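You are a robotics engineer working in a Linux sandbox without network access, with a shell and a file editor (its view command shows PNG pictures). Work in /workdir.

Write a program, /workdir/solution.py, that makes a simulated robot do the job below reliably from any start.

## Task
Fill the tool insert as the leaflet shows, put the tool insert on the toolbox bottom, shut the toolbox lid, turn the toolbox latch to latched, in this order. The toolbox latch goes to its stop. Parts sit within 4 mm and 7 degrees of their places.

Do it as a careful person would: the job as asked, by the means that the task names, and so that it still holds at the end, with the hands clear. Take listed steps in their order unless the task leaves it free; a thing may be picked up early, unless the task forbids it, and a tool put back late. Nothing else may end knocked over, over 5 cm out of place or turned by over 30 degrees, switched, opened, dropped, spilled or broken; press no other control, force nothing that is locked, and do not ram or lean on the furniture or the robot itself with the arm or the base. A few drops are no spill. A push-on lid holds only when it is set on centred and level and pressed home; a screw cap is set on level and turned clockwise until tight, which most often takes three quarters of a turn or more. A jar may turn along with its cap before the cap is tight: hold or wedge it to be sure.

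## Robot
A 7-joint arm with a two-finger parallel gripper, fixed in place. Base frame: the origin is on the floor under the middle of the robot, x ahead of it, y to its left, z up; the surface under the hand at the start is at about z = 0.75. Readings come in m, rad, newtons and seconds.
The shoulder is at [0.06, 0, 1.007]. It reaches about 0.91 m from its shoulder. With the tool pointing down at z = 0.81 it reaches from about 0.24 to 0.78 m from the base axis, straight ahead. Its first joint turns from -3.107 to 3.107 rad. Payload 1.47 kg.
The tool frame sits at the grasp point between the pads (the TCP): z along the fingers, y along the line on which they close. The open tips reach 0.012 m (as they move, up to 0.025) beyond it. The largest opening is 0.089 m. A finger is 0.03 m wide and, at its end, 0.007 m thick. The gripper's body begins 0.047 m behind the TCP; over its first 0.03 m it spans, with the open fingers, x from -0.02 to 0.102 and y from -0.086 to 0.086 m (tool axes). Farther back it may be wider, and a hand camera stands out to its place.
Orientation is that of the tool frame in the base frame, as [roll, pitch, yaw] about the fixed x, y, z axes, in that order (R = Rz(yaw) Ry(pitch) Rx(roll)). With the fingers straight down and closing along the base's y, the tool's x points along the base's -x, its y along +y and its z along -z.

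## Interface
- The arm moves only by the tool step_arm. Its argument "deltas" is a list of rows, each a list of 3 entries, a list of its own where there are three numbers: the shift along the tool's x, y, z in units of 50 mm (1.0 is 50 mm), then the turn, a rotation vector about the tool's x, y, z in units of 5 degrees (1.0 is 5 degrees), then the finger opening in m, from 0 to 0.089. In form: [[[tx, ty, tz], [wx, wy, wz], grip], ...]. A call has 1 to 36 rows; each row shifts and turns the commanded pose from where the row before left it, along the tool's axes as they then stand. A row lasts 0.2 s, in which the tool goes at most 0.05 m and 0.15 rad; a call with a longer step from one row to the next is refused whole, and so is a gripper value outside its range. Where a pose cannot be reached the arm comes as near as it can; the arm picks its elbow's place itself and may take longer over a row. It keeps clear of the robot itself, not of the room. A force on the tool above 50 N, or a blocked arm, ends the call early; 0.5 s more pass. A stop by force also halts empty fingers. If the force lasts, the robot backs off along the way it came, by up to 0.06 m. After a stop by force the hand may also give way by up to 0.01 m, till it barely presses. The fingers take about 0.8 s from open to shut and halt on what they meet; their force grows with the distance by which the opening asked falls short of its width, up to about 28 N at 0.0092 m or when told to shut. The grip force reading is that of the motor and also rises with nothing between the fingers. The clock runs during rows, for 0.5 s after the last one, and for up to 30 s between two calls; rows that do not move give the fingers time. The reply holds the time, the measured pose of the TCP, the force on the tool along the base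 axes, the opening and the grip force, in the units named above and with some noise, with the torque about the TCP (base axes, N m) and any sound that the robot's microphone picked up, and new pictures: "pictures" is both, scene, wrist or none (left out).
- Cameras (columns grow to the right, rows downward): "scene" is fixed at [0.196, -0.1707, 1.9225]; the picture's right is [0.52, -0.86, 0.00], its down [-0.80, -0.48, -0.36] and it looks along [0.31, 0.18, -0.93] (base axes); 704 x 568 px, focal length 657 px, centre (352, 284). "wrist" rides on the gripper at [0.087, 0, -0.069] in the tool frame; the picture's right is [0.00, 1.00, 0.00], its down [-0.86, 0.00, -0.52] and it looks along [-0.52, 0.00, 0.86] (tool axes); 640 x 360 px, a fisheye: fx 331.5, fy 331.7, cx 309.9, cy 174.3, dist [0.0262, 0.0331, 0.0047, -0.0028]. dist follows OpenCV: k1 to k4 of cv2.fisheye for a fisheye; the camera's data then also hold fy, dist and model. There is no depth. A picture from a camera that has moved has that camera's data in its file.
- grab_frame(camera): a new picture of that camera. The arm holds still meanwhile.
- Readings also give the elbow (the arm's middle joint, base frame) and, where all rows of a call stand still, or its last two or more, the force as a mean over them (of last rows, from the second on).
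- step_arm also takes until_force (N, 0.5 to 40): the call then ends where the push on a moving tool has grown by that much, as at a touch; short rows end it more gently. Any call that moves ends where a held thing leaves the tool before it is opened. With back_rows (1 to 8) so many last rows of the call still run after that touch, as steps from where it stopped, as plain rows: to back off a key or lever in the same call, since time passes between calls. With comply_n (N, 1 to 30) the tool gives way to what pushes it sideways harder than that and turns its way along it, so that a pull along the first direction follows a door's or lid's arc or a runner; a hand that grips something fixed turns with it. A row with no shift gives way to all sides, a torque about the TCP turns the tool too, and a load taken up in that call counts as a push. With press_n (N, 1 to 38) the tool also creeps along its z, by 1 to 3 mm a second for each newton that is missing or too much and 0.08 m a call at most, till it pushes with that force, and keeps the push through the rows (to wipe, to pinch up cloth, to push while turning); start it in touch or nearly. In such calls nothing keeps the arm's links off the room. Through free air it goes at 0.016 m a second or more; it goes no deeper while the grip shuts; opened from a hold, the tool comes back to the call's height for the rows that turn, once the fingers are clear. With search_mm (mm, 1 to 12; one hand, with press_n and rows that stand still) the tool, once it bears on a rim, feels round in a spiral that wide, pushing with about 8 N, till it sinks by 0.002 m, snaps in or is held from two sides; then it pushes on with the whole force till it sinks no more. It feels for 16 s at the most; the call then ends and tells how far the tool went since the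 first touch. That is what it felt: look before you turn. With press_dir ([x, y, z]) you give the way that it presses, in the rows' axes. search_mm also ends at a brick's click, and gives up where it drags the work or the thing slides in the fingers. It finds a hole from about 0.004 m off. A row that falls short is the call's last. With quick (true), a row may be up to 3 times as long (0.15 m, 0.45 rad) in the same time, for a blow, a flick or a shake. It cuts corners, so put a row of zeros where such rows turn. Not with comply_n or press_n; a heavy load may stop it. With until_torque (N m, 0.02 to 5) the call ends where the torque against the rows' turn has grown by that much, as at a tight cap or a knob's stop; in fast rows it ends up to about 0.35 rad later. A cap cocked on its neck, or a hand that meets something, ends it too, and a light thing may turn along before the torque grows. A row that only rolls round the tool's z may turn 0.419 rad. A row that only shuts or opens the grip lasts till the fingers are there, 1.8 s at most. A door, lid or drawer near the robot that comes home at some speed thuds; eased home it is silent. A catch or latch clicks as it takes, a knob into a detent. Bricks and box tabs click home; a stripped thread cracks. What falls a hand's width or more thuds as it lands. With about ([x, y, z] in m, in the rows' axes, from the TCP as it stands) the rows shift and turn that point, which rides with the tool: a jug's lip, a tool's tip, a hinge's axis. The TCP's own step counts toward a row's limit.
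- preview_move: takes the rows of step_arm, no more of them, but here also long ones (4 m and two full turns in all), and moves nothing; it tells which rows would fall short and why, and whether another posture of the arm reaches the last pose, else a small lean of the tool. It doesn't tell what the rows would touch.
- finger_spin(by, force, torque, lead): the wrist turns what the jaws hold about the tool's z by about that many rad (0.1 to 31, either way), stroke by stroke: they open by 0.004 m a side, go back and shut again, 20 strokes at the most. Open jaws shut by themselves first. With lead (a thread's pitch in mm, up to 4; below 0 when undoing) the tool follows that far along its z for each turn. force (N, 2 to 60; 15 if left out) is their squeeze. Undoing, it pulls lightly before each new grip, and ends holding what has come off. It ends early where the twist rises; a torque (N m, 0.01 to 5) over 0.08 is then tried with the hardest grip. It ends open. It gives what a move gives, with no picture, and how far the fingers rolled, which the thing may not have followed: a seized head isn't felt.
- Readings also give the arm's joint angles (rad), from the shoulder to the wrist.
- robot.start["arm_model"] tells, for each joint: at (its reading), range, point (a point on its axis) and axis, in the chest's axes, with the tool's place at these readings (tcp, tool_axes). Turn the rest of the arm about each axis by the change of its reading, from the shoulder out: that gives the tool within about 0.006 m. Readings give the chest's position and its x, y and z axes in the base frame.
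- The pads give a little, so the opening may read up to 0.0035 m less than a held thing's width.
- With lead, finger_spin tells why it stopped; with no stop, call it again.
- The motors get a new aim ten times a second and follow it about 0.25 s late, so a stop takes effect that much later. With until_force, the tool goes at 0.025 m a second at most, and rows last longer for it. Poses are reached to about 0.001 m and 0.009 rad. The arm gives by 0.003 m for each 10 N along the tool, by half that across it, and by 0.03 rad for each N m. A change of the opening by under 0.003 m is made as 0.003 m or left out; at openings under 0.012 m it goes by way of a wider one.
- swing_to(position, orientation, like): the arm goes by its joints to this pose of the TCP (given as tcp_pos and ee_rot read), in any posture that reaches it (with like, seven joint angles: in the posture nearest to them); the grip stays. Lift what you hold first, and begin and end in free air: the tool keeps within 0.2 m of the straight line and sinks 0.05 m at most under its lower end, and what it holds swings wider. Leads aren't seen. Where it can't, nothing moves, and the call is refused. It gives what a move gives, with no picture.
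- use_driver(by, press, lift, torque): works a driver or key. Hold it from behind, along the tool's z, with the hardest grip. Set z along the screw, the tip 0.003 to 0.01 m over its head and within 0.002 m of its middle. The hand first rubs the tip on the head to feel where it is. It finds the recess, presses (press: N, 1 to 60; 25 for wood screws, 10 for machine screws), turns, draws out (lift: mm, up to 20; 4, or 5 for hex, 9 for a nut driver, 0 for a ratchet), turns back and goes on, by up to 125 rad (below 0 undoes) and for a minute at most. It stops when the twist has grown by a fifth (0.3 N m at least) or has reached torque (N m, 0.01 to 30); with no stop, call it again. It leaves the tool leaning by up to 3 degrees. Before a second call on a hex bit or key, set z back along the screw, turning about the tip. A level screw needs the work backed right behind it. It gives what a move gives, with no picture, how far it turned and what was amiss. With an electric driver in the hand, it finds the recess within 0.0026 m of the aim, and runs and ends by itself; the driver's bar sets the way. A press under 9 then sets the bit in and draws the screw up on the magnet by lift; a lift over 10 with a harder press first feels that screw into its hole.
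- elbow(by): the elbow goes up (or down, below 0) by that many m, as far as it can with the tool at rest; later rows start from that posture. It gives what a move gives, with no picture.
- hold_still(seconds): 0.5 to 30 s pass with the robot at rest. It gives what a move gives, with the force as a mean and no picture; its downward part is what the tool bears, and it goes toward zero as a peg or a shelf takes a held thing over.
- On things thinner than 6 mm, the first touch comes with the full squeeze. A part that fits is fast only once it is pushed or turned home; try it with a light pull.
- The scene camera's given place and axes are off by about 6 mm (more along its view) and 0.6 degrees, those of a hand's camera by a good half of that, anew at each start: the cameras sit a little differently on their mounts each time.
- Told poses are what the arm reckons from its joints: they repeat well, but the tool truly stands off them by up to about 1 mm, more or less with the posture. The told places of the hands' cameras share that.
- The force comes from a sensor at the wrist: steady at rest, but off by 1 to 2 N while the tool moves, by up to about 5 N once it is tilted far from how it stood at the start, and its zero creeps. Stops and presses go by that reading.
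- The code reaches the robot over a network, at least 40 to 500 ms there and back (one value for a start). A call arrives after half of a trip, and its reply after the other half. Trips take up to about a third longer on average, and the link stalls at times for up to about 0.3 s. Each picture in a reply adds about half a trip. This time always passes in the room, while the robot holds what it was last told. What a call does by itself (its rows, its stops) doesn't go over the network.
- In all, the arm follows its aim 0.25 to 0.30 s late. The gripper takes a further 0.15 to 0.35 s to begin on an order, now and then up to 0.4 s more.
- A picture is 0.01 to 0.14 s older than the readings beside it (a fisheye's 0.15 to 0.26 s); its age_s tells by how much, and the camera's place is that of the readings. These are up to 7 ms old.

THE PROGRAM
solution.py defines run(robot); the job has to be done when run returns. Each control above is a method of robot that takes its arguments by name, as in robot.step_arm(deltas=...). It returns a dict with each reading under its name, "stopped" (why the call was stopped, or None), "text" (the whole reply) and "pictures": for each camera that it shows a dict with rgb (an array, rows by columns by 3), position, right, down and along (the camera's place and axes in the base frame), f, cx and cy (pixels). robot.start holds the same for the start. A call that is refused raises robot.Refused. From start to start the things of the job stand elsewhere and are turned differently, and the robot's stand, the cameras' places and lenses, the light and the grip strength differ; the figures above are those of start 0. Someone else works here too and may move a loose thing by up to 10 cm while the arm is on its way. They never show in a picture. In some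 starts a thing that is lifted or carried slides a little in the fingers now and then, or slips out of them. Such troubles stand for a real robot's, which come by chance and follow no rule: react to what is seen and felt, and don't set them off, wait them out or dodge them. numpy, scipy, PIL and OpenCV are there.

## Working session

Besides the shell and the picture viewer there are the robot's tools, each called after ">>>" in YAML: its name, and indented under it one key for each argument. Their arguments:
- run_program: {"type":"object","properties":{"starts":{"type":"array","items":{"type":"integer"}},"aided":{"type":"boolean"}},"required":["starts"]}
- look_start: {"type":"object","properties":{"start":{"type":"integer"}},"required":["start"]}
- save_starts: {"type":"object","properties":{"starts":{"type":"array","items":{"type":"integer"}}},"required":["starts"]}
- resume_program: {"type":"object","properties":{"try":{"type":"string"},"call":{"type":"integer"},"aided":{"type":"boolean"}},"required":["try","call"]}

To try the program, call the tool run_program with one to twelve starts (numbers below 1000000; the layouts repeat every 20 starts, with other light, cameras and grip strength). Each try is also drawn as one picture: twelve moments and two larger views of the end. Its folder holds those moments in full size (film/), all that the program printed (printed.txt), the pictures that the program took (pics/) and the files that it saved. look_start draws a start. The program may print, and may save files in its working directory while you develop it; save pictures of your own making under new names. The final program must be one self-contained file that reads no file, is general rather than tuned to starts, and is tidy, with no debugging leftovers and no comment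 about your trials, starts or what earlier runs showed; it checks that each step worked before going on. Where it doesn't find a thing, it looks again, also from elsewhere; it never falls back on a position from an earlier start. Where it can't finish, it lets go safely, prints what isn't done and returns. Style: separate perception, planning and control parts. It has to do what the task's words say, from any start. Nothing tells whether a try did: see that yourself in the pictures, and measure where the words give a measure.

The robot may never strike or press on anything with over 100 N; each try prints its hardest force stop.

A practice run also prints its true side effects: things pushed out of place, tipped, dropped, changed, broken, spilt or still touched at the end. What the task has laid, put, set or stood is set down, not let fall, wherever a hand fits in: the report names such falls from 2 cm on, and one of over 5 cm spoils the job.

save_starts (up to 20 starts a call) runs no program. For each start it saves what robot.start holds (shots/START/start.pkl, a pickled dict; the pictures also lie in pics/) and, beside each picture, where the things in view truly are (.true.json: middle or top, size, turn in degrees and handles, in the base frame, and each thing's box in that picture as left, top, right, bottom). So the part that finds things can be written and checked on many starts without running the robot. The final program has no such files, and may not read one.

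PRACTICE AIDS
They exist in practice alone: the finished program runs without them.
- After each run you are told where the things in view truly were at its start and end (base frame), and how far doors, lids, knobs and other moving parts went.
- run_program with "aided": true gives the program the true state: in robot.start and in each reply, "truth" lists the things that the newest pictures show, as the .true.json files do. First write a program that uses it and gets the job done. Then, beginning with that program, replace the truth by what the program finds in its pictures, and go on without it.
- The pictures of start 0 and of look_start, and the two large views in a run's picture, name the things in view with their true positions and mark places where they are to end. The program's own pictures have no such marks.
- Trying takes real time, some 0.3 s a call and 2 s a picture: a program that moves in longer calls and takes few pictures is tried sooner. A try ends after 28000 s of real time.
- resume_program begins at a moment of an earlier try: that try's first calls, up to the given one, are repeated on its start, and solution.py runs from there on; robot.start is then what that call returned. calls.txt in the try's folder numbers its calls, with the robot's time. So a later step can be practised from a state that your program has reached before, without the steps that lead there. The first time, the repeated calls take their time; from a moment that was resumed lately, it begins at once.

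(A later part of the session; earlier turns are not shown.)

```bash
cd /workdir; cat src/b_perception.py | head -520
```

```text
# ======================================================================================
# Perception: a coarse search by colour, then a fit of the thing's outline to the edges
# ======================================================================================

class Camera:
    """What is learnt about the wrist camera: how it sits on its mount, and its colour cast."""

    def __init__(self):
        self.mount = np.eye(4)
        self.gains = np.ones(3, np.float32)

    def balance(self, pictures):
        """Set the colour gains so that the table, which fills most of the pictures, looks like wood."""
        pixels = np.vstack([p["rgb"][::4, ::4].reshape(-1, 3) for p in pictures]) + 1.0
        pixels = pixels[pixels.sum(axis=1) > np.median(pixels.sum(axis=1)) * 0.8]
        gains = COLOURS["wood"] / np.median(pixels / pixels[:, 1:2], axis=0)
        self.gains = (gains / gains[1]).astype(np.float32)


def tint(rgb):
    """Two coordinates of colour that don't change with the light's strength, and the brightness."""
    axes = np.array([[0.707, -0.707, 0], [0.408, 0.408, -0.816], [0.333, 0.333, 0.333]], np.float32)
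    return np.log(rgb + 0.04) @ axes.T


def between(values, low, high, soft):
    return np.clip(np.minimum(values - low, high - values) / soft + 0.5, 0, 1)


def colour_chance(tints, colour):
    """How well the tints suit this colour, which glare may pale and the wood around may bleed into."""
    hues, wood = tints[..., :2], tint(COLOURS["wood"])[:2]
    warmth = hues @ unit(wood)
    vividness = norm(hues - np.clip(warmth, 0, 0.4)[..., None] * unit(wood), axis=-1)
    if colour in PLAIN_COLOURS:
        warm, bright, vivid = PLAIN_COLOURS[colour]
        return between(warmth, *warm, 0.05) * between(tints[..., 2], *bright, 0.3) * between(vividness, -1, vivid, 0.04)
    pure, near = tint(COLOURS[colour])[:2], 0.0
    for base in (0 * wood, 0.5 * wood, wood):
        share = np.clip((hues - base) @ (pure - base) / norm(pure - base) ** 2, 0, 1.7)
        off = norm(hues - base - share[..., None] * (pure - base), axis=-1)
        near = np.maximum(near, np.exp(-0.5 * (off / (0.025 + 0.08 * share * norm(pure))) ** 2))
    return near * between(vividness, 0.1, 9, 0.1)


class View:
    """A picture of the wrist camera, with the hand's pose and opening at that time."""

    def __init__(self, picture, camera, hand, gap):
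        self.camera, self.hand = camera, hand
        self.fingers = Thing("fingers", blocks(*(b + [[-1, -0.6, 0], [1, 0.6, 1]] for b in finger_boxes(gap)[:6])))
        axes = Rotation.from_matrix(np.transpose([picture["right"], picture["down"], picture["along"]]))
        self.told = frame(axes.as_matrix(), 1000 * np.array(picture["position"]))
        self.focal = np.array([picture["f"], picture.get("fy", picture["f"])])
        self.centre = np.array([picture["cx"], picture["cy"]])
        self.distortion = np.r_[1.0, picture["dist"]]
        image = cv2.GaussianBlur(picture["rgb"].astype(np.float32), (0, 0), 0.7) * camera.gains
        self.image = image * float(COLOURS["wood"][1] / np.percentile(image[::4, ::4, 1], 65))
        self.size = np.array(image.shape[1::-1])
        self._chances = {}

    @property
    def pose(self):
        return self.told @ self.camera.mount

    @property
    def eye(self):
        return self.pose[:3, 3]

    def project(self, points):
        local = apply(inv(self.pose), points)
        off_axis = np.hypot(local[..., :1], local[..., 1:2]) + 1e-9
        angle = np.arctan2(off_axis, local[..., 2:])
        bent = angle * np.polyval(self.distortion[::-1], np.minimum(angle, 1.3) ** 2)
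        return self.centre + self.focal * local[..., :2] * bent / off_axis

    def sample(self, pixels, image=None):
        image = self.image if image is None else image
        return cv2.remap(image, pixels.astype(np.float32), None, cv2.INTER_LINEAR)

    def chance(self, colour):
        """For each pixel, the chance that it has this colour."""
        if colour not in self._chances:
            self._chances[colour] = colour_chance(tint(self.image), colour).astype(np.float32)
        return self._chances[colour]

    def shows(self, points, known=()):
        """Which points lie in the picture, and behind neither the fingers nor the known (thing, pose)."""
        pixels = self.project(points)
        seen = ((pixels > 5) & (pixels < self.size - 6)).all(axis=-1)
        for thing, pose in [(self.fingers, self.hand), *known]:
            seen[seen] = ~hides(thing, apply(inv(pose), points[seen]), apply(inv(pose), self.eye))
        return seen

    def uncovered(self, known=()):
        """A picture that is 0 where the fingers or the known (thing, pose) stand up from the table, else 1."""
        mask = np.ones(self.image.shape[:2], np.float32)
        for thing, pose in [(self.fingers, self.hand), *known]:
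            for piece in thing.pieces:
                points = apply(pose, silhouette(piece, apply(inv(pose), self.eye), 0.02)[0])
                points = points[apply(inv(self.pose), points)[:, 2] > 0]
                if len(points) > 2 and points[:, 2].max() > TABLE + BOARD_TOP + 1:
                    cv2.fillPoly(mask, [self.project(points).round().astype(np.int32)], 0.0)
        return mask


def hides(thing, points, eye):
    """Which points the thing hides from the eye; all in the thing's frame."""
    rays = unit(eye - points)
    centre = thing.vertices.mean(axis=0)
    hidden = norm(np.cross(centre - points, rays), axis=1) < norm(thing.vertices - centre, axis=1).max()
    if hidden.any():
        hidden[hidden] = np.any([piece.crossing(points[hidden], rays[hidden]) > 1.0 for piece in thing.pieces], axis=0)
    return hidden


def silhouette(piece, eye, spacing):
    """Points on the piece's contour at about this angle apart, its direction there, and the way out."""
    rays = piece.vertices - eye
    ahead = unit(unit(rays).mean(axis=0))
    right = unit(np.cross(ahead, (0.36, 0.48, 0.8)))
    flat = rays @ np.c_[right, np.cross(ahead, right)] / np.maximum(rays @ ahead, 1e-3)[:, None]
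    ring = cv2.convexHull(flat.astype(np.float32), returnPoints=False)[:, 0]
    ring = np.r_[ring, ring[0]]
    walked = np.r_[0, np.cumsum(norm(np.diff(unit(rays[ring]), axis=0), axis=1))]
    count = int(walked[-1] / spacing) + 4
    side, share = np.divmod(np.interp((np.arange(count) + 0.5) * walked[-1] / count, walked, range(len(ring))), 1)
    starts, ways = piece.vertices[ring[side.astype(int)]], np.diff(piece.vertices[ring], axis=0)[side.astype(int)]
    points = starts + share[:, None] * ways
    return points, unit(ways), unit(np.cross(ways, points - eye))


def outline_of(thing, eye):
    """The edges that the thing shows to an eye in its frame.

    Each sample holds a point, the edge's direction, the way out, and the colour inside the edge.
    """
    spacing = np.clip(np.ptp(thing.vertices, axis=0).max() / norm(eye) / 30, 0.006, 0.016)
    edges = [(piece.colour, *silhouette(piece, eye, spacing)) for piece in thing.pieces if piece.colour]
    contours = sum(len(edge[1]) for edge in edges)
    outline = np.vstack([np.stack(np.broadcast_arrays(*edge, COLOURS[colour]), axis=1)
                         for colour, *edge in [*edges, *thing.marks]])
    beside = outline[:, 0] + 0.25 * outline[:, 2]
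    rays = unit(eye - beside)
    keep = np.ones(len(outline), bool)
    for piece in thing.pieces:
        depth = piece.crossing(beside, rays)
        keep &= depth < 1.0
        if piece.colour:
            seam = np.isfinite(depth) & (outline[:, 3] == COLOURS[piece.colour]).all(axis=1)
            keep[:contours] &= ~seam[:contours]
    return outline[keep]


def visible_outline(thing, pose, view, known):
    outline = outline_of(thing, apply(inv(pose), view.eye))
    outline[:, :3] = outline[:, :3] @ pose[:3, :3].T
    outline[:, 0] += pose[:3, 3]
    return outline[view.shows(outline[:, 0], known)]


def find_edges(view, outline, reach):
    """Search across each sample for the step from its colour to the background.

    Returns the normals in the picture, the distances to the steps in pixels, and which were found.
    """
    points, tangents, outward, colours = outline.transpose(1, 0, 2)
    pixels = view.project(points)
    along = unit(view.project(points + 0.1 * tangents) - pixels)
    normals = along[:, ::-1] * (1, -1)
    normals *= np.sign(np.sum(normals * (view.project(points + 0.1 * outward) - pixels), axis=1))[:, None]
    steps = np.arange(-reach - 1, reach + 1.01, 0.5)
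    lines = pixels[:, None] + steps[:, None] * normals[:, None]
    profiles = np.mean([view.sample(np.clip(lines + side * along[:, None], 0, view.size - 1))
                        for side in (-1, 0, 1)], axis=0)
    inside, background = profiles[:, max(0, len(steps) // 2 - 5)], profiles[:, -1]
    lighting = inside.sum(axis=1, keepdims=True) / (colours.sum(axis=1, keepdims=True) + 1e-6)
    lit = colours * np.where(np.ptp(colours, axis=1, keepdims=True) > 0.12, lighting, 1.0)
    hue = lit - unit(background) * np.sum(lit * unit(background), axis=1, keepdims=True)
    contrast = unit(0.75 * hue + 0.25 * (lit - background))
    drops = profiles[:, :-2] - profiles[:, 2:]
    strength = np.where(colours.any(axis=1)[:, None], np.einsum("nsc,nc->ns", drops, contrast),
                        0.6 * norm(drops, axis=2))
    strength /= profiles.mean(axis=(1, 2))[:, None] + 0.05
    before, here, after = strength[:, :-2], strength[:, 1:-1], strength[:, 2:]
    peaks = np.where((here > before) & (here >= after), here, 0) * np.exp(-(steps[2:-2] / reach) ** 2)
    best = np.arange(len(peaks)), peaks.argmax(axis=1)
    bend = np.minimum(before[best] - 2 * here[best] + after[best], -1e-9)
    offsets = steps[2:-2][best[1]] + 0.25 * np.clip((before[best] - after[best]) / bend, -2, 2)
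    return normals, offsets, peaks[best] > 0.035


@dataclass
class Fit:
    pose: np.ndarray
    support: list           # for each view, the share of the visible outline that lies on edges
    strain: float           # how far the views disagree, in units of the arm's usual error
    colour: float = 0.0     # how much of the thing shows its colours

    @property
    def score(self):
        return np.mean(self.support) + 0.3 * self.colour - 0.05 * self.strain


def twist_rows(gradients, points, pose):
    """How the distances in the picture change with a small shift and turn of this frame."""
    gradients = gradients @ pose[:3, :3]
    return np.c_[gradients, np.cross(apply(inv(pose), points), gradients)]


def fit_outline(thing, guess, views, leeway, reach=8.0, known=(), axes=None, mount_leeway=(0,) * 6):
    """Move the thing from the guess until its outline lies on the edges of the views.

    `leeway` tells how far it may be expected to shift along and turn about the `axes`, by default level
    ones at its origin. With `mount_leeway`, the camera's mount is corrected along with it. Each of
    several views may also be a little off by itself, as the arm's poses are.
    """
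    camera, pose = views[0].camera, guess
    axes = level_frame(guess) if axes is None else axes
    on_axes = inv(axes) @ guess
    slack = np.repeat([0.004 * norm(view.eye - guess[:3, 3]) * (len(views) > 1) for view in views], 3)
    stiffness = 1 / np.maximum(np.r_[leeway, mount_leeway, slack], 1e-6) ** 2
    moved, support = np.zeros(len(stiffness)), []
    for reach in np.r_[np.geomspace(reach, 2.0, 6), 2.0, 2.0]:
        rows, misses, support = [np.zeros((0, len(moved)))], [np.zeros(0)], []
        for view, offset, own in zip(views, moved[12:].reshape(-1, 3), np.eye(len(views))):
            outline = visible_outline(thing, shift(*offset) @ pose, view, known)
            if len(outline) < 6:
                support.append(0.0)
                continue
            normals, offsets, found = find_edges(view, outline, reach)
            points = outline[found, 0]
            slopes = view.project(points + 0.1 * np.eye(3)[:, None]) - view.project(points)
            gradients = np.einsum("anp,np->na", slopes, normals[found]) / 0.1
            rows.append(np.c_[twist_rows(gradients, points, axes), -twist_rows(gradients, points, view.pose),
                              np.kron(own, gradients)])
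            misses.append(offsets[found])
            support.append(np.mean(found & (np.abs(offsets) < 1.2)))
        rows, misses = np.vstack(rows), np.concatenate(misses)
        step = np.zeros(len(moved))
        for spread in np.geomspace(reach, max(0.4, reach / 5), 6):
            weights = 0.5 / (1 + ((misses - rows @ step) / spread) ** 2)
            step = np.linalg.solve(rows.T * weights @ rows + np.diag(stiffness),
                                   rows.T @ (weights * misses) - stiffness * moved)
        moved += step
        axes = axes @ shift(*step[:3]) @ turn(*step[3:6])
        pose = axes @ on_axes
        camera.mount = camera.mount @ shift(*step[6:9]) @ turn(*step[9:12])
    return Fit(pose, support, norm((moved * stiffness ** 0.5)[12:].reshape(-1, 3), axis=1).max())


def colour_share(view, colour, points, known):
    """For each of the points that the view shows, the chance that it has this colour."""
    points = points[view.shows(points, known)]
    return colour_chance(tint(view.sample(view.project(points)[None])[0]), colour) if len(points) else np.zeros(0)


def showing(thing, pose, views, known):
    return [view for view in views if len(visible_outline(thing, pose, view, known)) >= 12]


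def track(thing, guess, views, leeway, reach=8.0, known=(), axes=None):
    """The thing's fit near the guess, or None if the views don't show it there."""
    views = showing(thing, guess, views, known)
    if not views:
        return None
    fit = fit_outline(thing, guess, views, leeway, reach, known, axes)
    chances = np.concatenate([colour_share(view, colour, apply(fit.pose, points), known) for view in views
                              for colour, weight, points in thing.probes if weight > 0 and colour != "wood"])
    fit.colour = chances.mean() if len(chances) else 0.5
    return fit if min(fit.support) >= 0.5 and fit.strain < 2.5 else None


def search(thing, rest, views, area, cell, known=(), count=3):
    """The poses in this area, resting so, at which the thing's colours suit the views best, with their scores."""
    margin = int(max(norm(points, axis=1).max() for _, _, points in thing.probes) / cell) + 2
    xs, ys = (np.arange(low - margin * cell, high + margin * cell, cell) for low, high in area.T[:2])
    ground = np.stack(np.broadcast_arrays(xs[:, None], ys, 0.0), axis=-1)
    masks = [view.uncovered(known) for view in views]
    pixels, maps, probes = {}, {}, []
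    for colour, weight, points in thing.probes:
        for point in apply(rest, points):
            level = 4 * round(point[2] / 4)
            if level not in pixels:
                pixels[level] = [view.project(ground + level * UP).astype(np.float32) for view in views]
            if (colour, level) not in maps:
                seen = sum(view.sample(at, mask) for view, at, mask in zip(views, pixels[level], masks))
                votes = sum(view.sample(at, mask * view.chance(colour))
                            for view, at, mask in zip(views, pixels[level], masks))
                maps[colour, level] = (votes + 0.02) / (seen + 0.06)
            probes.append((maps[colour, level], weight, point))
    shape = len(xs) - 2 * margin, len(ys) - 2 * margin
    headings = [0.0] if rest[2, 0] > 0.9 else np.linspace(0, 2 * np.pi, min(max(4 * margin, 24), 120), endpoint=False)
    best, best_heading = np.full(shape, -np.inf, np.float32), np.zeros(shape)
    for heading in headings:
        score, spin = np.zeros(shape, np.float32), turn(z=heading)
        for votes, weight, point in probes:
            i, j = margin + np.round(apply(spin, point)[:2] / cell).astype(int)
            score += np.float32(weight) * votes[i:i + shape[0], j:j + shape[1]]
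        best_heading[score > best] = heading
        best = np.maximum(best, score)
    best = best / sum(max(weight, 0) for _, weight, _ in probes)
    found, gap = [], max(2, int(10 / cell), margin // 4)
    for _ in range(count):
        i, j = np.unravel_index(cv2.GaussianBlur(best, (0, 0), 0.6).argmax(), shape)
        found.append((best[i, j], shift(xs[margin + i], ys[margin + j]) @ turn(z=best_heading[i, j]) @ rest))
        best[max(i - gap, 0):i + gap, max(j - gap, 0):j + gap] = -1
    return found


def square_around(point, half):
    return np.array([point - half, point + half])


def end_for_end(part, pose):
    """The part turned round about the middle of its coloured stretch."""
    if part.is_socket:
        return pose @ turn(z=np.pi)
    middle = part.probes[0][2].mean(axis=0)
    turned = turn(z=np.pi) @ frame(pose[:3, :3])
    origin = apply(pose, middle) - apply(turned, middle)
    return shift(*origin[:2], pose[2, 3]) @ turned


def beyond(thing, point, known):
    """How far the point lies outside the known thing's footprint; infinity if the thing isn't known."""
    return min(((np.abs(apply(inv(pose), point)) - thing.vertices.max(axis=0))[:2].max()
                for other, pose in known if other is thing), default=np.inf)


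def grounds(point, known):
    """The heights of the open surfaces on which a part may rest at this point: the table and the board."""
    off_board, off_insert = beyond(BOARD, point, known), beyond(INSERT, point, known)
    return [ground for ground, here in ((0.0, off_board > -6), (BOARD_TOP, off_board < 6 or off_board == np.inf))
            if here and off_insert > 0]


def rested(part, pose, known):
    """The pose at the height and tilt of the part's rest where it is near to one; None where it lies too deep."""
    rest = part.rests[0 if stands(pose) else -1]
    rise, floors = rise_of(pose if stands(pose) else rest), grounds(pose[:3, 3], known)
    for ground in floors:
        if abs(rest[2, 3] + ground - pose[2, 3]) < 3 and abs(rise - rise_of(pose)) < 5 * DEG:
            return axis_pose((*pose[:2, 3], rest[2, 3] + ground), heading_of(pose), rise)
    return pose if pose[2, 3] > rest[2, 3] + min(floors, default=PLATE_TOP) - 3 else None


def wide_apart(views, point):
    """Whether the views look at the point from sides different enough to tell its height."""
    ways = unit([view.eye - point for view in views]).reshape(-1, 3)
    return (ways @ ways.T).min(initial=1.0) < np.cos(35 * DEG)


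def locate(thing, guess, views, known):
    """The fit of a thing that is at rest near the guess, or None."""
    views, lies = showing(thing, guess, views, known), not stands(guess)
    in_depth = isinstance(thing, Part) and wide_apart(views, guess[:3, 3])
    fit = track(thing, guess, views, (8, 8, 6 * in_depth, 0, 0.1 * in_depth * lies, 0.3 * lies), 10, known)
    if fit and in_depth:
        fit.pose = rested(thing, fit.pose, known)
    return fit if fit and fit.pose is not None else None


def guesses_for(part, views, area, known):
    """Poses that the colours suggest, with their scores.

    On the insert, whose own colours are like the parts', they count only if the views can tell the height.
    """
    on_insert = PLATE_TOP + 12 * (not part.is_socket)
    for rest, ground in itertools.product(part.rests, (0.0, BOARD_TOP, on_insert)):
        for score, pose in search(part, shift(z=ground) @ rest, views, area, 2.5, known):
            point = pose[:3, 3]
            if ground in grounds(point, known) or (ground == on_insert and beyond(INSERT, point, known) < 30
                                                   and wide_apart(showing(part, pose, views, known), point)):
                yield score, pose


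def detect(thing, views, area, known):
    """The best fit of the thing anywhere in this area, or None."""
    is_part = isinstance(thing, Part)
    found = guesses_for(thing, views, area, known) if is_part else search(thing, thing.rests[0], views, area, 5.0, known)
    guesses = [pose for score, pose in sorted(found, key=lambda hit: -hit[0])[:5] if score > 0.15]
    guesses += [end_for_end(thing, pose) for pose in guesses if is_part]
    fits = filter(None, [locate(thing, pose, views, known) for pose in guesses])
    return max((fit for fit in fits if np.mean(fit.support) > 0.62 and fit.colour > 0.2),
               key=lambda fit: fit.score, default=None)


def hex_evidence(socket, pose, view):
    """How much better the hexagon than the square drive explains the opening in the socket's +x end."""
    span = np.arange(-9, 9.1, 0.4)
    face = lattice([0], span, span)
    face = face[norm(face, axis=1) < socket.width / 2 - 0.8]
    centres = lattice([12.7], *[np.arange(-1.5, 1.6, 0.5)] * 2)
    looks = tint(view.sample(view.project(apply(pose, centres[:, None] + face)))) * (1, 1, 0.2)
    looks -= looks.mean(axis=1, keepdims=True)
    looks /= norm(looks, axis=(1, 2), keepdims=True) + 1e-9

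    def explained(sides, across):
        flats = np.roll(circle(8 * sides), 1, axis=1).reshape(sides, 8, 3)
        shapes = np.tanh((across / 2 - (flats @ face.T).max(axis=0)) / 0.7)
        return norm(unit(shapes - shapes.mean(axis=1, keepdims=True)) @ looks, axis=2).max()

    return explained(6, socket.width - 5) - explained(4, SQUARE_DRIVE)


def hex_first(socket, pose, views):
    """The socket's pose, turned round if the views show that its x axis points to the drive end."""
    ends, lead = (pose, end_for_end(socket, pose)), 0.0
    for (sign, end), view in itertools.product(zip((1, -1), ends), views):
        if unit(view.eye - end[:3, 3]) @ end[:3, 0] > 0.5 and view.shows(apply(end, [(12.5, 0, 0)]))[0]:
            lead += sign * (hex_evidence(socket, end, view) + 0.12)
    return ends[int(lead < 0)]


def bare_table(views, spots):
    """Those of the spots round which the views show nothing but the table."""
    patch = np.vstack([radius * circle(12) for radius in (12, 30, 55, 85)])
    chances = [np.concatenate([colour_share(view, "wood", spot + patch, ()) for view in views]) for spot in spots]
    return [spot for spot, chance in zip(spots, chances) if len(chance) >= len(patch) and chance.mean() > 0.9]
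```

```bash
cd /workdir; cat src/c_planning.py
```

```text
# ======================================================================================
# Planning
# ======================================================================================

class Kinematics:
    """The arm's joints, from the model that the robot gives of itself."""
    LEVER = 150.0           # mm that count as much as one radian of the tool's turn
    STRAIGHT_ELBOW = 0.47

    def __init__(self, start):
        model = start["arm_model"]
        chest = frame(np.transpose(start["chest axes"]), 1000 * np.array(start["chest position"]))
        tool_axes = Rotation.from_matrix(np.transpose(model["tool_axes"])).as_matrix()
        self.given_at = np.array(model["at"])
        self.points = apply(chest, 1000 * np.array(model["point"]))
        self.axes = unit(np.array(model["axis"]) @ chest[:3, :3].T)
        self.tool = chest @ frame(tool_axes, 1000 * np.array(model["tcp"]))
        self.low, self.high = np.array(model["range"]).T
        self.low[3] = self.STRAIGHT_ELBOW
        self.shoulder = self.points[0]

    def forward(self, joints):
        """The tool's pose, and a point and the direction of each joint's axis."""
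        rotation, offset = np.eye(3), np.zeros(3)
        points, axes = [], []
        for point, axis, angle in zip(self.points, self.axes, joints - self.given_at):
            points.append(rotation @ point + offset)
            axes.append(rotation @ axis)
            rotation = rotation @ cv2.Rodrigues(axis * angle)[0]
            offset = points[-1] - rotation @ point
        return frame(rotation, offset) @ self.tool, np.array(points), np.array(axes)

    def _miss(self, joints, goal):
        tool, points, axes = self.forward(joints)
        miss = np.r_[goal[:3, 3] - tool[:3, 3], self.LEVER * turn_vector(goal[:3, :3] @ tool[:3, :3].T)]
        return miss, np.c_[np.cross(axes, tool[:3, 3] - points), self.LEVER * axes].T

    def bearing(self, point):
        return np.arctan2(point[1] - self.shoulder[1], point[0] - self.shoulder[0])

    def margin(self, joints):
        return min(np.min(joints - self.low), np.min(self.high - joints))

    def may_reach(self, goal):
        """A quick test that rules out goals far out of reach."""
        return norm(apply(goal, (0, 0, -247)) - self.shoulder) < 740

    def nearest(self, goal, joints, swivel):
        """Joints near the given ones that come closest to the goal, and by how much they miss it."""
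        joints = np.array(joints, float)
        for _ in range(40):
            miss, jacobian = self._miss(joints, goal)
            liked = np.clip(joints, self.low + 0.2, self.high - 0.2)
            weights = np.where(liked == joints, 0.0, 400.0)
            liked[2], weights[2] = swivel, 0.3
            step = np.linalg.solve(jacobian.T @ jacobian + np.diag(weights + 0.05),
                                   jacobian.T @ miss + weights * (liked - joints))
            joints += step * min(1.0, 0.35 / (np.abs(step).max() + 1e-9))
            if np.abs(step).max() < 1e-3:
                break
        return joints, norm(self._miss(joints, goal)[0])

    def solve(self, goal, swivel=0.0):
        """An elbow-up posture for the goal, clear of the joints' limits, or None."""
        bearing = self.bearing(goal[:3, 3])
        spin = wrap(bearing - np.arctan2(goal[0, 1], -goal[1, 1]))
        found = []
        for last in (spin, spin - np.copysign(2 * np.pi, spin)):
            if abs(last) < np.pi + 0.3:
                joints, miss = self.nearest(goal, (bearing, 0.5, swivel, 1.8, 0.0, 1.3, last), swivel)
                if miss < 0.5 and self.margin(joints) > 0.13 and abs(joints[2] - swivel) < 0.9:
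                    found.append(joints)
        return min(found, key=lambda joints: abs(joints[2] - swivel), default=None)

    def follow(self, joints, poses):
        """The postures that straight moves through these poses lead to, or None."""
        path = []
        for pose in poses:
            for _ in range(30):
                miss, jacobian = self._miss(joints, pose)
                if norm(miss) < 0.3:
                    break
                step = jacobian.T @ np.linalg.solve(jacobian @ jacobian.T + 25 * np.eye(6), miss)
                joints = joints + step * min(1.0, 0.1 / np.abs(step).max())
            if norm(miss) > 0.3 or self.margin(joints) < 0.05:
                return None
            path.append(joints)
        return path


def spheres_at(points, radius):
    return np.c_[points, np.broadcast_to(radius, len(points))]


def moved(pose, spheres):
    return spheres_at(apply(pose, spheres[:, :3]), spheres[:, 3])


def box_surface(bounds, spacing, faces=(0, 1, 2)):
    """Points on those of the box's faces that are square to these axes."""
    points = lattice(*(np.linspace(a, b, int(np.ceil((b - a) / spacing)) + 1) for a, b in bounds.T))
    return points[((points == bounds[0]) | (points == bounds[1]))[:, faces].any(axis=1)]


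def box_top(bounds, spacing):
    return box_surface(box(*bounds.T[:2], bounds[[1, 1], 2]), spacing)


@functools.cache
def spheres_of(thing):
    """Spheres that stand for the thing in its own frame; the large things are padded."""
    if thing.is_socket:
        ring = np.roll(circle(12), 1, axis=1) * (thing.width / 2 - 1)
        return spheres_at(np.vstack([ring + (x, 0, 0) for x in (-11.5, 0, 11.5)]), 1.0)
    if thing in SCREWDRIVERS:
        along = np.arange(thing.profile[0, 0] + 3, thing.profile[-1, 0], 4.0)
        return spheres_at(lattice(along, [0], [0]), thing.radius(along) + 0.3)
    if thing is INSERT:
        pegs = [(*socket.seat[:2, 3], PEG_HEIGHT - 2.5, 2.5) for socket in SOCKETS]
        points = np.vstack([box_top(b, 4.0) for b in INSERT_BOXES] + [box_top(PLATE, 6.0)])
        return np.vstack([spheres_at(points, 0.0), pegs])
    if thing is BOARD:
        return spheres_at(box_top(BOARD_SLAB + [[-3, -3, 0], [3, 3, 0]], 5.0), 0.0)
    if thing is LEAFLET:
        return spheres_at(apply(LEAFLET_LEAN, box_top(LEAFLET_CARD, 20.0)), 10.0)
    is_open = thing is OPEN_TOOLBOX
    points = [box_surface(BOX_BODY, 20.0, (0, 1)), apply(lid_pose(LID_OPEN * is_open), box_surface(LID_BODY, 20.0))]
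    return spheres_at(np.vstack(points + [box_surface(OPEN_TRAY, 20.0)] * is_open), 10.0)


def box_distance(points, boxes):
    """Signed distances from each box to each point."""
    boxes = np.asarray(boxes)[:, None]
    beyond = np.maximum(boxes[:, :, 0] - points, points - boxes[:, :, 1])
    return norm(np.maximum(beyond, 0), axis=-1) + np.minimum(beyond.max(axis=-1), 0)


def hand_clearance(hand, gap, obstacles, within=45.0):
    """The least distance of the hand from the obstacles, up to `within`."""
    boxes = np.array(hand_boxes(gap))
    local = moved(inv(hand), obstacles)
    pad = within + local[:, 3:]
    local = local[((local[:, :3] > boxes.min(axis=(0, 1)) - pad) & (local[:, :3] < boxes.max(axis=(0, 1)) + pad)).all(1)]
    return (box_distance(local[:, :3], boxes) - local[:, 3]).min(initial=within)


def sphere_clearance(spheres, obstacles):
    distances = cdist(spheres[:, :3], obstacles[:, :3]) - spheres[:, 3:] - obstacles[:, 3]
    return min(distances.min(initial=np.inf), (spheres[:, 2] - spheres[:, 3]).min() - TABLE)


def lowest_point(hand, gap):
    return apply(hand, corners(hand_boxes(gap)))[:, 2].min()


class Scene(dict):
    """The pose at which each thing was last seen."""

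    def __init__(self):
        super().__init__()
        self.seated = set()         # the parts that ride in the insert
        self.free_spots = []

    def group(self, thing):
        return [thing, *self.seated] if thing is INSERT else [thing]

    def place(self, thing, pose):
        """Set the thing's pose, and move along what rides in it."""
        for rider in self.group(thing)[1:]:
            self[rider] = pose @ inv(self[thing]) @ self[rider]
        self[thing] = pose

    def known(self, *without):
        return [(thing, pose) for thing, pose in self.items() if thing not in without]

    def spheres(self, things):
        return np.vstack([np.zeros((0, 4))] + [moved(self[thing], spheres_of(thing)) for thing in things])

    def obstacles(self, without=None):
        return self.spheres([thing for thing in self if thing not in self.group(without)])


# ---- Ways to hold things and places to put them

HOVER = 70.0
OPEN_TO_TAKE = 9.0
OPEN_TO_LEAVE = 4.0
STRAIGHT_DOWN = np.array([(0, 0, HOVER), (0, 0, 25), (0, 0, 0)])
UNDER_THE_HANDLE = np.array([(-6, 0, HOVER), (-6, 0, 25), (-6, 0, 17), (0, 0, 13), (0, 0, 0)])
PAST_THE_TRAY = np.array([(-3.5, 0, 150), (-3.5, 0, 100), (-3.5, 0, 62), (0, 0, 46), (0, 0, 0)])


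@dataclass
class Errand:
    """A thing's way from where it is to one of several places."""
    thing: Thing
    holds: list             # (cost, the thing's pose in the hand)
    places: list            # (cost, the thing's pose on the carrier)
    carrier: Thing = None   # None for the table
    way_in: np.ndarray = None       # offsets from the place, along the carrier's axes, from the hover down


def hold(pose, point, hand, gap, depth):
    """How a thing at this pose lies in a hand, turned so, whose lowest corner is `depth` under the point."""
    hand = shift(*point) @ hand @ shift(z=-finger_tip(gap))
    return inv(shift(z=point[2] - depth - lowest_point(hand, gap)) @ hand) @ pose


def level_holds(part, pitches, slides):
    """Holds across a part that lies along the x axis."""
    pose = frame(part.rests[-1][:3, :3])
    depths = {min(8.0, part.width / 2 - spare) for spare in (2.0, 3.5)} | {3.5}
    return [(abs(pitch / 10) ** 1.5 + (slide / 8) ** 2 + 2 * (max(depths) - depth) ** 0.5 + 0.5 * (heading == 0),
             hold(pose, apply(pose, (part.grip_at + slide, 0, 0)), hand_pose(heading, pitch * DEG), part.width, depth))
            for heading, pitch, slide, depth in itertools.product((0, np.pi), pitches, slides, depths)]


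def upright_holds(socket):
    pose = axis_pose((0, 0, 0), 0.0, np.pi / 2)
    return [((pitch / 10) ** 2 + (slide / 6) ** 2 + (15 - depth) / 3,
             hold(pose, (slide, 0, 12.5), hand_pose(0.0, pitch * DEG), socket.width, depth))
            for pitch, slide, depth in itertools.product((0, -10, 10, 20), (0, -6, 6, 10), (15.0, 11.0))]


def tilting_holds(socket, hex_up):
    """Holds that leave the hand clear of the table with the socket lying, and standing hex end up or down."""
    pose = turn(z=0.0 if hex_up else np.pi)
    return [(0.0, hold(pose, (-1.5, 0, 0), hand_pose(np.pi, 55 * DEG), socket.width, socket.width / 2 - 1.5))]


def handle_holds():
    return [(abs(pitch) / 10, hold(np.eye(4), HANDLE.mean(axis=0), hand_pose(heading, pitch * DEG), INSERT.width, 12.0))
            for heading, pitch in itertools.product((np.pi / 2, -np.pi / 2), (0, -10, 10, 20))]


def pinched(held):
    """The pose that a part takes once the flat pads have drawn its axis into their middle plane."""
    axis = unit(held[:3, 0] * (1, 0, 1))
    side = np.array([0.0, -np.copysign(1.0, axis[0]), 0.0])
    return frame(np.c_[axis, side, np.cross(axis, side)], held[:3, 3] * (1, 0, 1))


def stances(thing, pose, rolls=(0,)):
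    """The pose, turned about the thing's axis in the ways that leave it the same, with their costs."""
    if thing.is_socket and stands(pose):
        return [(0.0, pose @ turn(x=spin)) for spin in np.arange(0, 360, 15) * DEG]
    return [(3 * (roll / 10) ** 2, pose @ turn(x=roll * DEG)) for roll in rolls]


def seat_errand(part):
    holds = upright_holds(part) if part.is_socket else level_holds(part, (0, -10, 10, -20, 20, 30), (0, -8, 8))
    return Errand(part, holds, stances(part, part.seat), INSERT, UNDER_THE_HANDLE if part is TESTER else STRAIGHT_DOWN)


def stow_errand():
    places = [(0.0, shift(2.5, 0, BOX_FLOOR + PLATE_TOP) @ turn(z=side * np.pi / 2)) for side in (1, -1)]
    return Errand(INSERT, handle_holds(), places, OPEN_TOOLBOX, PAST_THE_TRAY)


# ---- The hand's paths at the lid and the latch, in the toolbox's frame

OPEN_AT_TOOLBOX = 48.0


def on_lid_tab(angle):
    """The hand as it pinches the lid's tab; it pitches so as to stay clear of the lid and the table."""
    radius = np.interp(angle, (105 * DEG, LID_OPEN), (148.7, 149.5))
    pitch = np.interp(angle, (0, 65 * DEG, LID_OPEN), (80 * DEG, 100 * DEG, 45 * DEG))
    return shift(*apply(lid_pose(angle), (-radius, 0, 4.5))) @ hand_pose(0.0, pitch) @ shift(12.5, 0, -21.5)


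def lid_arc():
    """The lid's way from open to shut; it is eased home."""
    return [on_lid_tab(angle * DEG) for angle in np.r_[np.arange(120, 5, -2.5), np.arange(5, -0.1, -0.5)]]


def drawn_back(hand):
    return hand @ shift(z=-40)


def latch_lift():
    """The pinch that swings the hanging latch out."""
    pinch = shift(*apply(turn(y=8 * DEG), (0, 0, -24))) @ hand_pose(0.0, 70 * DEG) @ shift(-4, 0, -18)
    return [shift(*LATCH_PIVOT) @ turn(y=angle * DEG) @ pinch for angle in range(0, 61, 3)]


def latch_push():
    """The path on which the shut fingers push the latch up from below."""
    return [shift(*LATCH_PIVOT) @ shift(x, 0, z) @ hand_pose(0.0, 70 * DEG) @ shift(-15.5, 0, -25)
            for x, z in ((-55, -29), (-12, -29), (-13, -22), (-14, -15), (-17, -5), (-18, 4))]


def latch_twist():
    """The pinch that twists the latch over its catch to its stop, without pushing the box."""
    pinch = shift(z=12) @ hand_pose(0.0, 4 * DEG) @ shift(-15.5, 0, -24.5)
    return [shift(*LATCH_PIVOT) @ turn(y=-angle * DEG) @ pinch for angle in range(47, -8, -2)]


class Planner:
    def __init__(self, kinematics, scene):
        self.kinematics = kinematics
        self.scene = scene

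    def arm_clearance(self, joints, obstacles):
        tool, points, _ = self.kinematics.forward(joints)
        wrist = apply(tool, lattice([0], [0], (-170, -210, -247)))
        return sphere_clearance(spheres_at(np.vstack([wrist, np.linspace(points[5], points[3], 9)]), 48.0), obstacles)

    def clearance(self, joints, gap, obstacles, load=None):
        """Least distance of the arm, the hand and what it holds from all else."""
        hand = self.kinematics.forward(joints)[0]
        least = min(hand_clearance(hand, gap, obstacles), lowest_point(hand, gap) - TABLE,
                    self.arm_clearance(joints, obstacles))
        return least if load is None else min(least, sphere_clearance(moved(hand, load), obstacles))

    def posture(self, poses, obstacles, swivel=0.0):
        """Joints for the first pose from which straight moves lead through the others, or None."""
        joints = self.kinematics.solve(poses[0], swivel)
        path = None if joints is None else self.kinematics.follow(joints, poses)
        return joints if path is not None and all(self.arm_clearance(q, obstacles) > 5 for q in path) else None

    def easy_postures(self, poses, obstacles):
        """Postures for the first pose from which straight moves lead through the others, the easiest first."""
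        rated = []
        for swivel in (0.0, 0.3, -0.3, 0.6, -0.6, 0.9, -0.9):
            joints = self.posture(poses, obstacles, swivel)
            if joints is not None:
                path = self.kinematics.follow(joints, poses)
                margin = min(0.45, *map(self.kinematics.margin, path))
                rated.append((0.02 * np.abs(np.diff(path, axis=0)).sum() + 0.05 * abs(swivel) - margin, joints))
        return [joints for _, joints in sorted(rated, key=lambda option: option[0])]

    def route(self, start, goal, gap, held=None):
        """Postures to go through from start to goal, as low as is safe."""
        obstacles, load = self.scene.obstacles(without=held), None
        ends = [self.kinematics.forward(q)[0] for q in (start, goal)]
        if held is not None:
            load = moved(inv(ends[0]), self.scene.spheres(self.scene.group(held)))
            load = load[::len(load) // 250 + 1]
        at_ends = [self.clearance(q, gap, obstacles, load) for q in (start, goal)]

        def raised(joints, level):
            hand = self.kinematics.forward(joints)[0]
            inward = unit((self.kinematics.shoulder - hand[:3, 3]) * (1, 1, 0))
            for retreat in (0, 25, 50, 100) if level > hand[2, 3] + 5 else ():
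                above = shift(*(retreat * inward + (level - hand[2, 3]) * UP)) @ hand
                found, miss = self.kinematics.nearest(above, joints, joints[2])
                if miss < 1 and self.kinematics.margin(found) > 0.1:
                    return found
            return joints

        def spare_room(postures):
            """Clearance beyond what is asked: 25 mm, less close to the two ends."""
            least = np.inf
            for a, b in zip(postures, postures[1:]):
                for joints in np.linspace(a, b, int(np.abs((b - a) * (8, 8, 5, 5, 3, 3, 2)).max() * 4) + 3)[1:]:
                    hand = self.kinematics.forward(joints)[0]
                    asked = min(25.0, *(room - 3 + 0.15 * norm((hand - end)[:2, 3])
                                        for room, end in zip(at_ends, ends)))
                    least = min(least, self.clearance(joints, gap, obstacles, load) - asked)
                    if least < -20:
                        return least
            return least

        options = []
        for level in (0, 840, 870, 910, 960, 1020, 1080, 1150):
            postures = [start, raised(start, level), raised(goal, level), goal]
            postures = [start] + [b for a, b in zip(postures, postures[1:]) if a is not b]
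            options.append((spare_room(postures), level, postures[1:]))
            if options[-1][0] >= 0:
                break
        return max(options, key=lambda option: option[:2])[2]

    def level_carry(self, start, postures, held):
        """The hand's poses on a route, set so that the thing held in this way stays level."""
        poses = []
        for a, b in zip([start, *postures], postures):
            for joints in np.linspace(a, b, int(np.abs(b - a).max() / 0.15) + 2)[1:]:
                poses.append(level_frame(self.kinematics.forward(joints)[0] @ held) @ inv(held))
        return poses

    def viewpoint(self, target, distance, headings, pitches, gap, held=None):
        """The first hand pose and posture from which the camera can safely look at the target, or None."""
        obstacles = self.scene.obstacles(without=held)
        for heading, pitch in itertools.product(headings, pitches):
            hand = hand_pose(heading, pitch * DEG)
            hand[:3, 3] = target - apply(hand, CAMERA_AT + distance * CAMERA_LOOKS)
            if hand_clearance(hand, gap, obstacles) > 20 and lowest_point(hand, gap) > TABLE + 35:
                joints = self.posture([hand], obstacles)
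                if joints is not None:
                    return hand, joints
        return None

    def carrier_pose(self, errand):
        return self.scene[errand.carrier] if errand.carrier else np.eye(4)

    def way_down(self, errand, hand):
        """The hand's poses from the hover down to this one, with the errand's thing in it."""
        return [shift(*self.carrier_pose(errand)[:3, :3] @ offset) @ hand for offset in errand.way_in]

    def way_to_place(self, errand, place, held):
        return self.way_down(errand, self.carrier_pose(errand) @ place @ inv(held))

    def way_to_grasp(self, errand, grasp):
        """The empty hand's poses from the hover down to this grasp, which is given in the thing's frame."""
        return [shift(z=height) @ self.scene[errand.thing] @ grasp for height in (errand.way_in[0, 2], 25, 0)]

    @staticmethod
    def _crowding(way, gap, obstacles):
        """The cost of coming down this way, by how little room it leaves."""
        room = np.inf if lowest_point(way[-1], gap) > TABLE + 1 else 0.0
        for hand in way[::-1]:
            if room >= 0.3:
                room = min(room, hand_clearance(hand, gap, obstacles, within=3.5))
        return np.inf if room < 0.3 else 0.8 * (3.5 - room) ** 2

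    def _cheapest(self, options, gap, obstacles, limit=np.inf):
        """Of the (cost, choice, way), the (cost with crowding, choice) that is least and in reach, or None."""
        rated = [(cost + self._crowding(way, gap, obstacles), choice, way) for cost, choice, way in options
                 if cost < limit and self.kinematics.may_reach(way[-1])]
        for cost, choice, way in sorted(rated, key=lambda option: option[0]):
            if cost < limit and self.posture(way, obstacles) is not None:
                return cost, choice
        return None

    def place_for(self, errand, held, opened=OPEN_TO_LEAVE, limit=np.inf):
        """The (cost, place) that suits a thing held so, with room to open the fingers by that much, or None."""
        options = [(cost, place, self.way_to_place(errand, place, held)) for cost, place in errand.places]
        return self._cheapest(options, errand.thing.width + opened, self.scene.obstacles(errand.thing), limit)

    def grasp_for(self, errand):
        """The best grasp, in the thing's frame, from which the errand can be done, or None."""
        thing, best, least = errand.thing, None, np.inf
        pose, obstacles = self.scene[thing], self.scene.obstacles(thing)
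        turns = stances(thing, pose, (0,) if thing is INSERT else (0, -5, 5, -10, 10, -15, 15))
        for cost, held in sorted(errand.holds, key=lambda option: option[0]):
            grasps = [(extra, inv(pose) @ stance @ inv(held)) for extra, stance in turns]
            options = [(extra, grasp, self.way_to_grasp(errand, grasp)) for extra, grasp in grasps]
            take = self._cheapest(options, thing.width + OPEN_TO_TAKE, obstacles, least - cost)
            put = take and self.place_for(errand, held, limit=least - cost - take[0])
            if put:
                best, least = take[1], cost + take[0] + put[0]
        return best

    def table_errand(self, part, holds, rests):
        """To a free spot of the table, in one of these rests; a lying part lies square to the arm."""
        others = self.scene.obstacles(part)
        spots = [spot for spot in self.scene.free_spots if cdist([spot], others[:, :3]).min() > 95]
        places = []
        for spot, rest in itertools.product(sorted(spots, key=lambda spot: norm(spot - self.scene[part][:3, 3]))[:3], rests):
            for side in (1,) if stands(rest) else (1, -1):
                places += stances(part, shift(*spot[:2]) @ turn(z=self.kinematics.bearing(spot) + side * np.pi / 2) @ rest)
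        return Errand(part, holds, places, None, STRAIGHT_DOWN)

    def errands_for(self, part):
        """What may be done next to bring the part to its seat, in order of preference."""
        pose, seating = self.scene[part], seat_errand(part)
        if not part.is_socket or rise_of(pose) > np.pi / 4:
            return [seating, self.table_errand(part, seating.holds, part.rests[:1])]
        if stands(pose):
            return [self.table_errand(part, tilting_holds(part, hex_up=False), part.rests[1:]),
                    self.table_errand(part, [(cost, held @ turn(z=np.pi)) for cost, held in seating.holds],
                                      [part.rests[0] @ turn(z=np.pi)])]
        return [self.table_errand(part, tilting_holds(part, hex_up=True), part.rests[:1]),
                self.table_errand(part, level_holds(part, (0, -15, 15, 30), (0, -6, 6)), part.rests[1:])]
```

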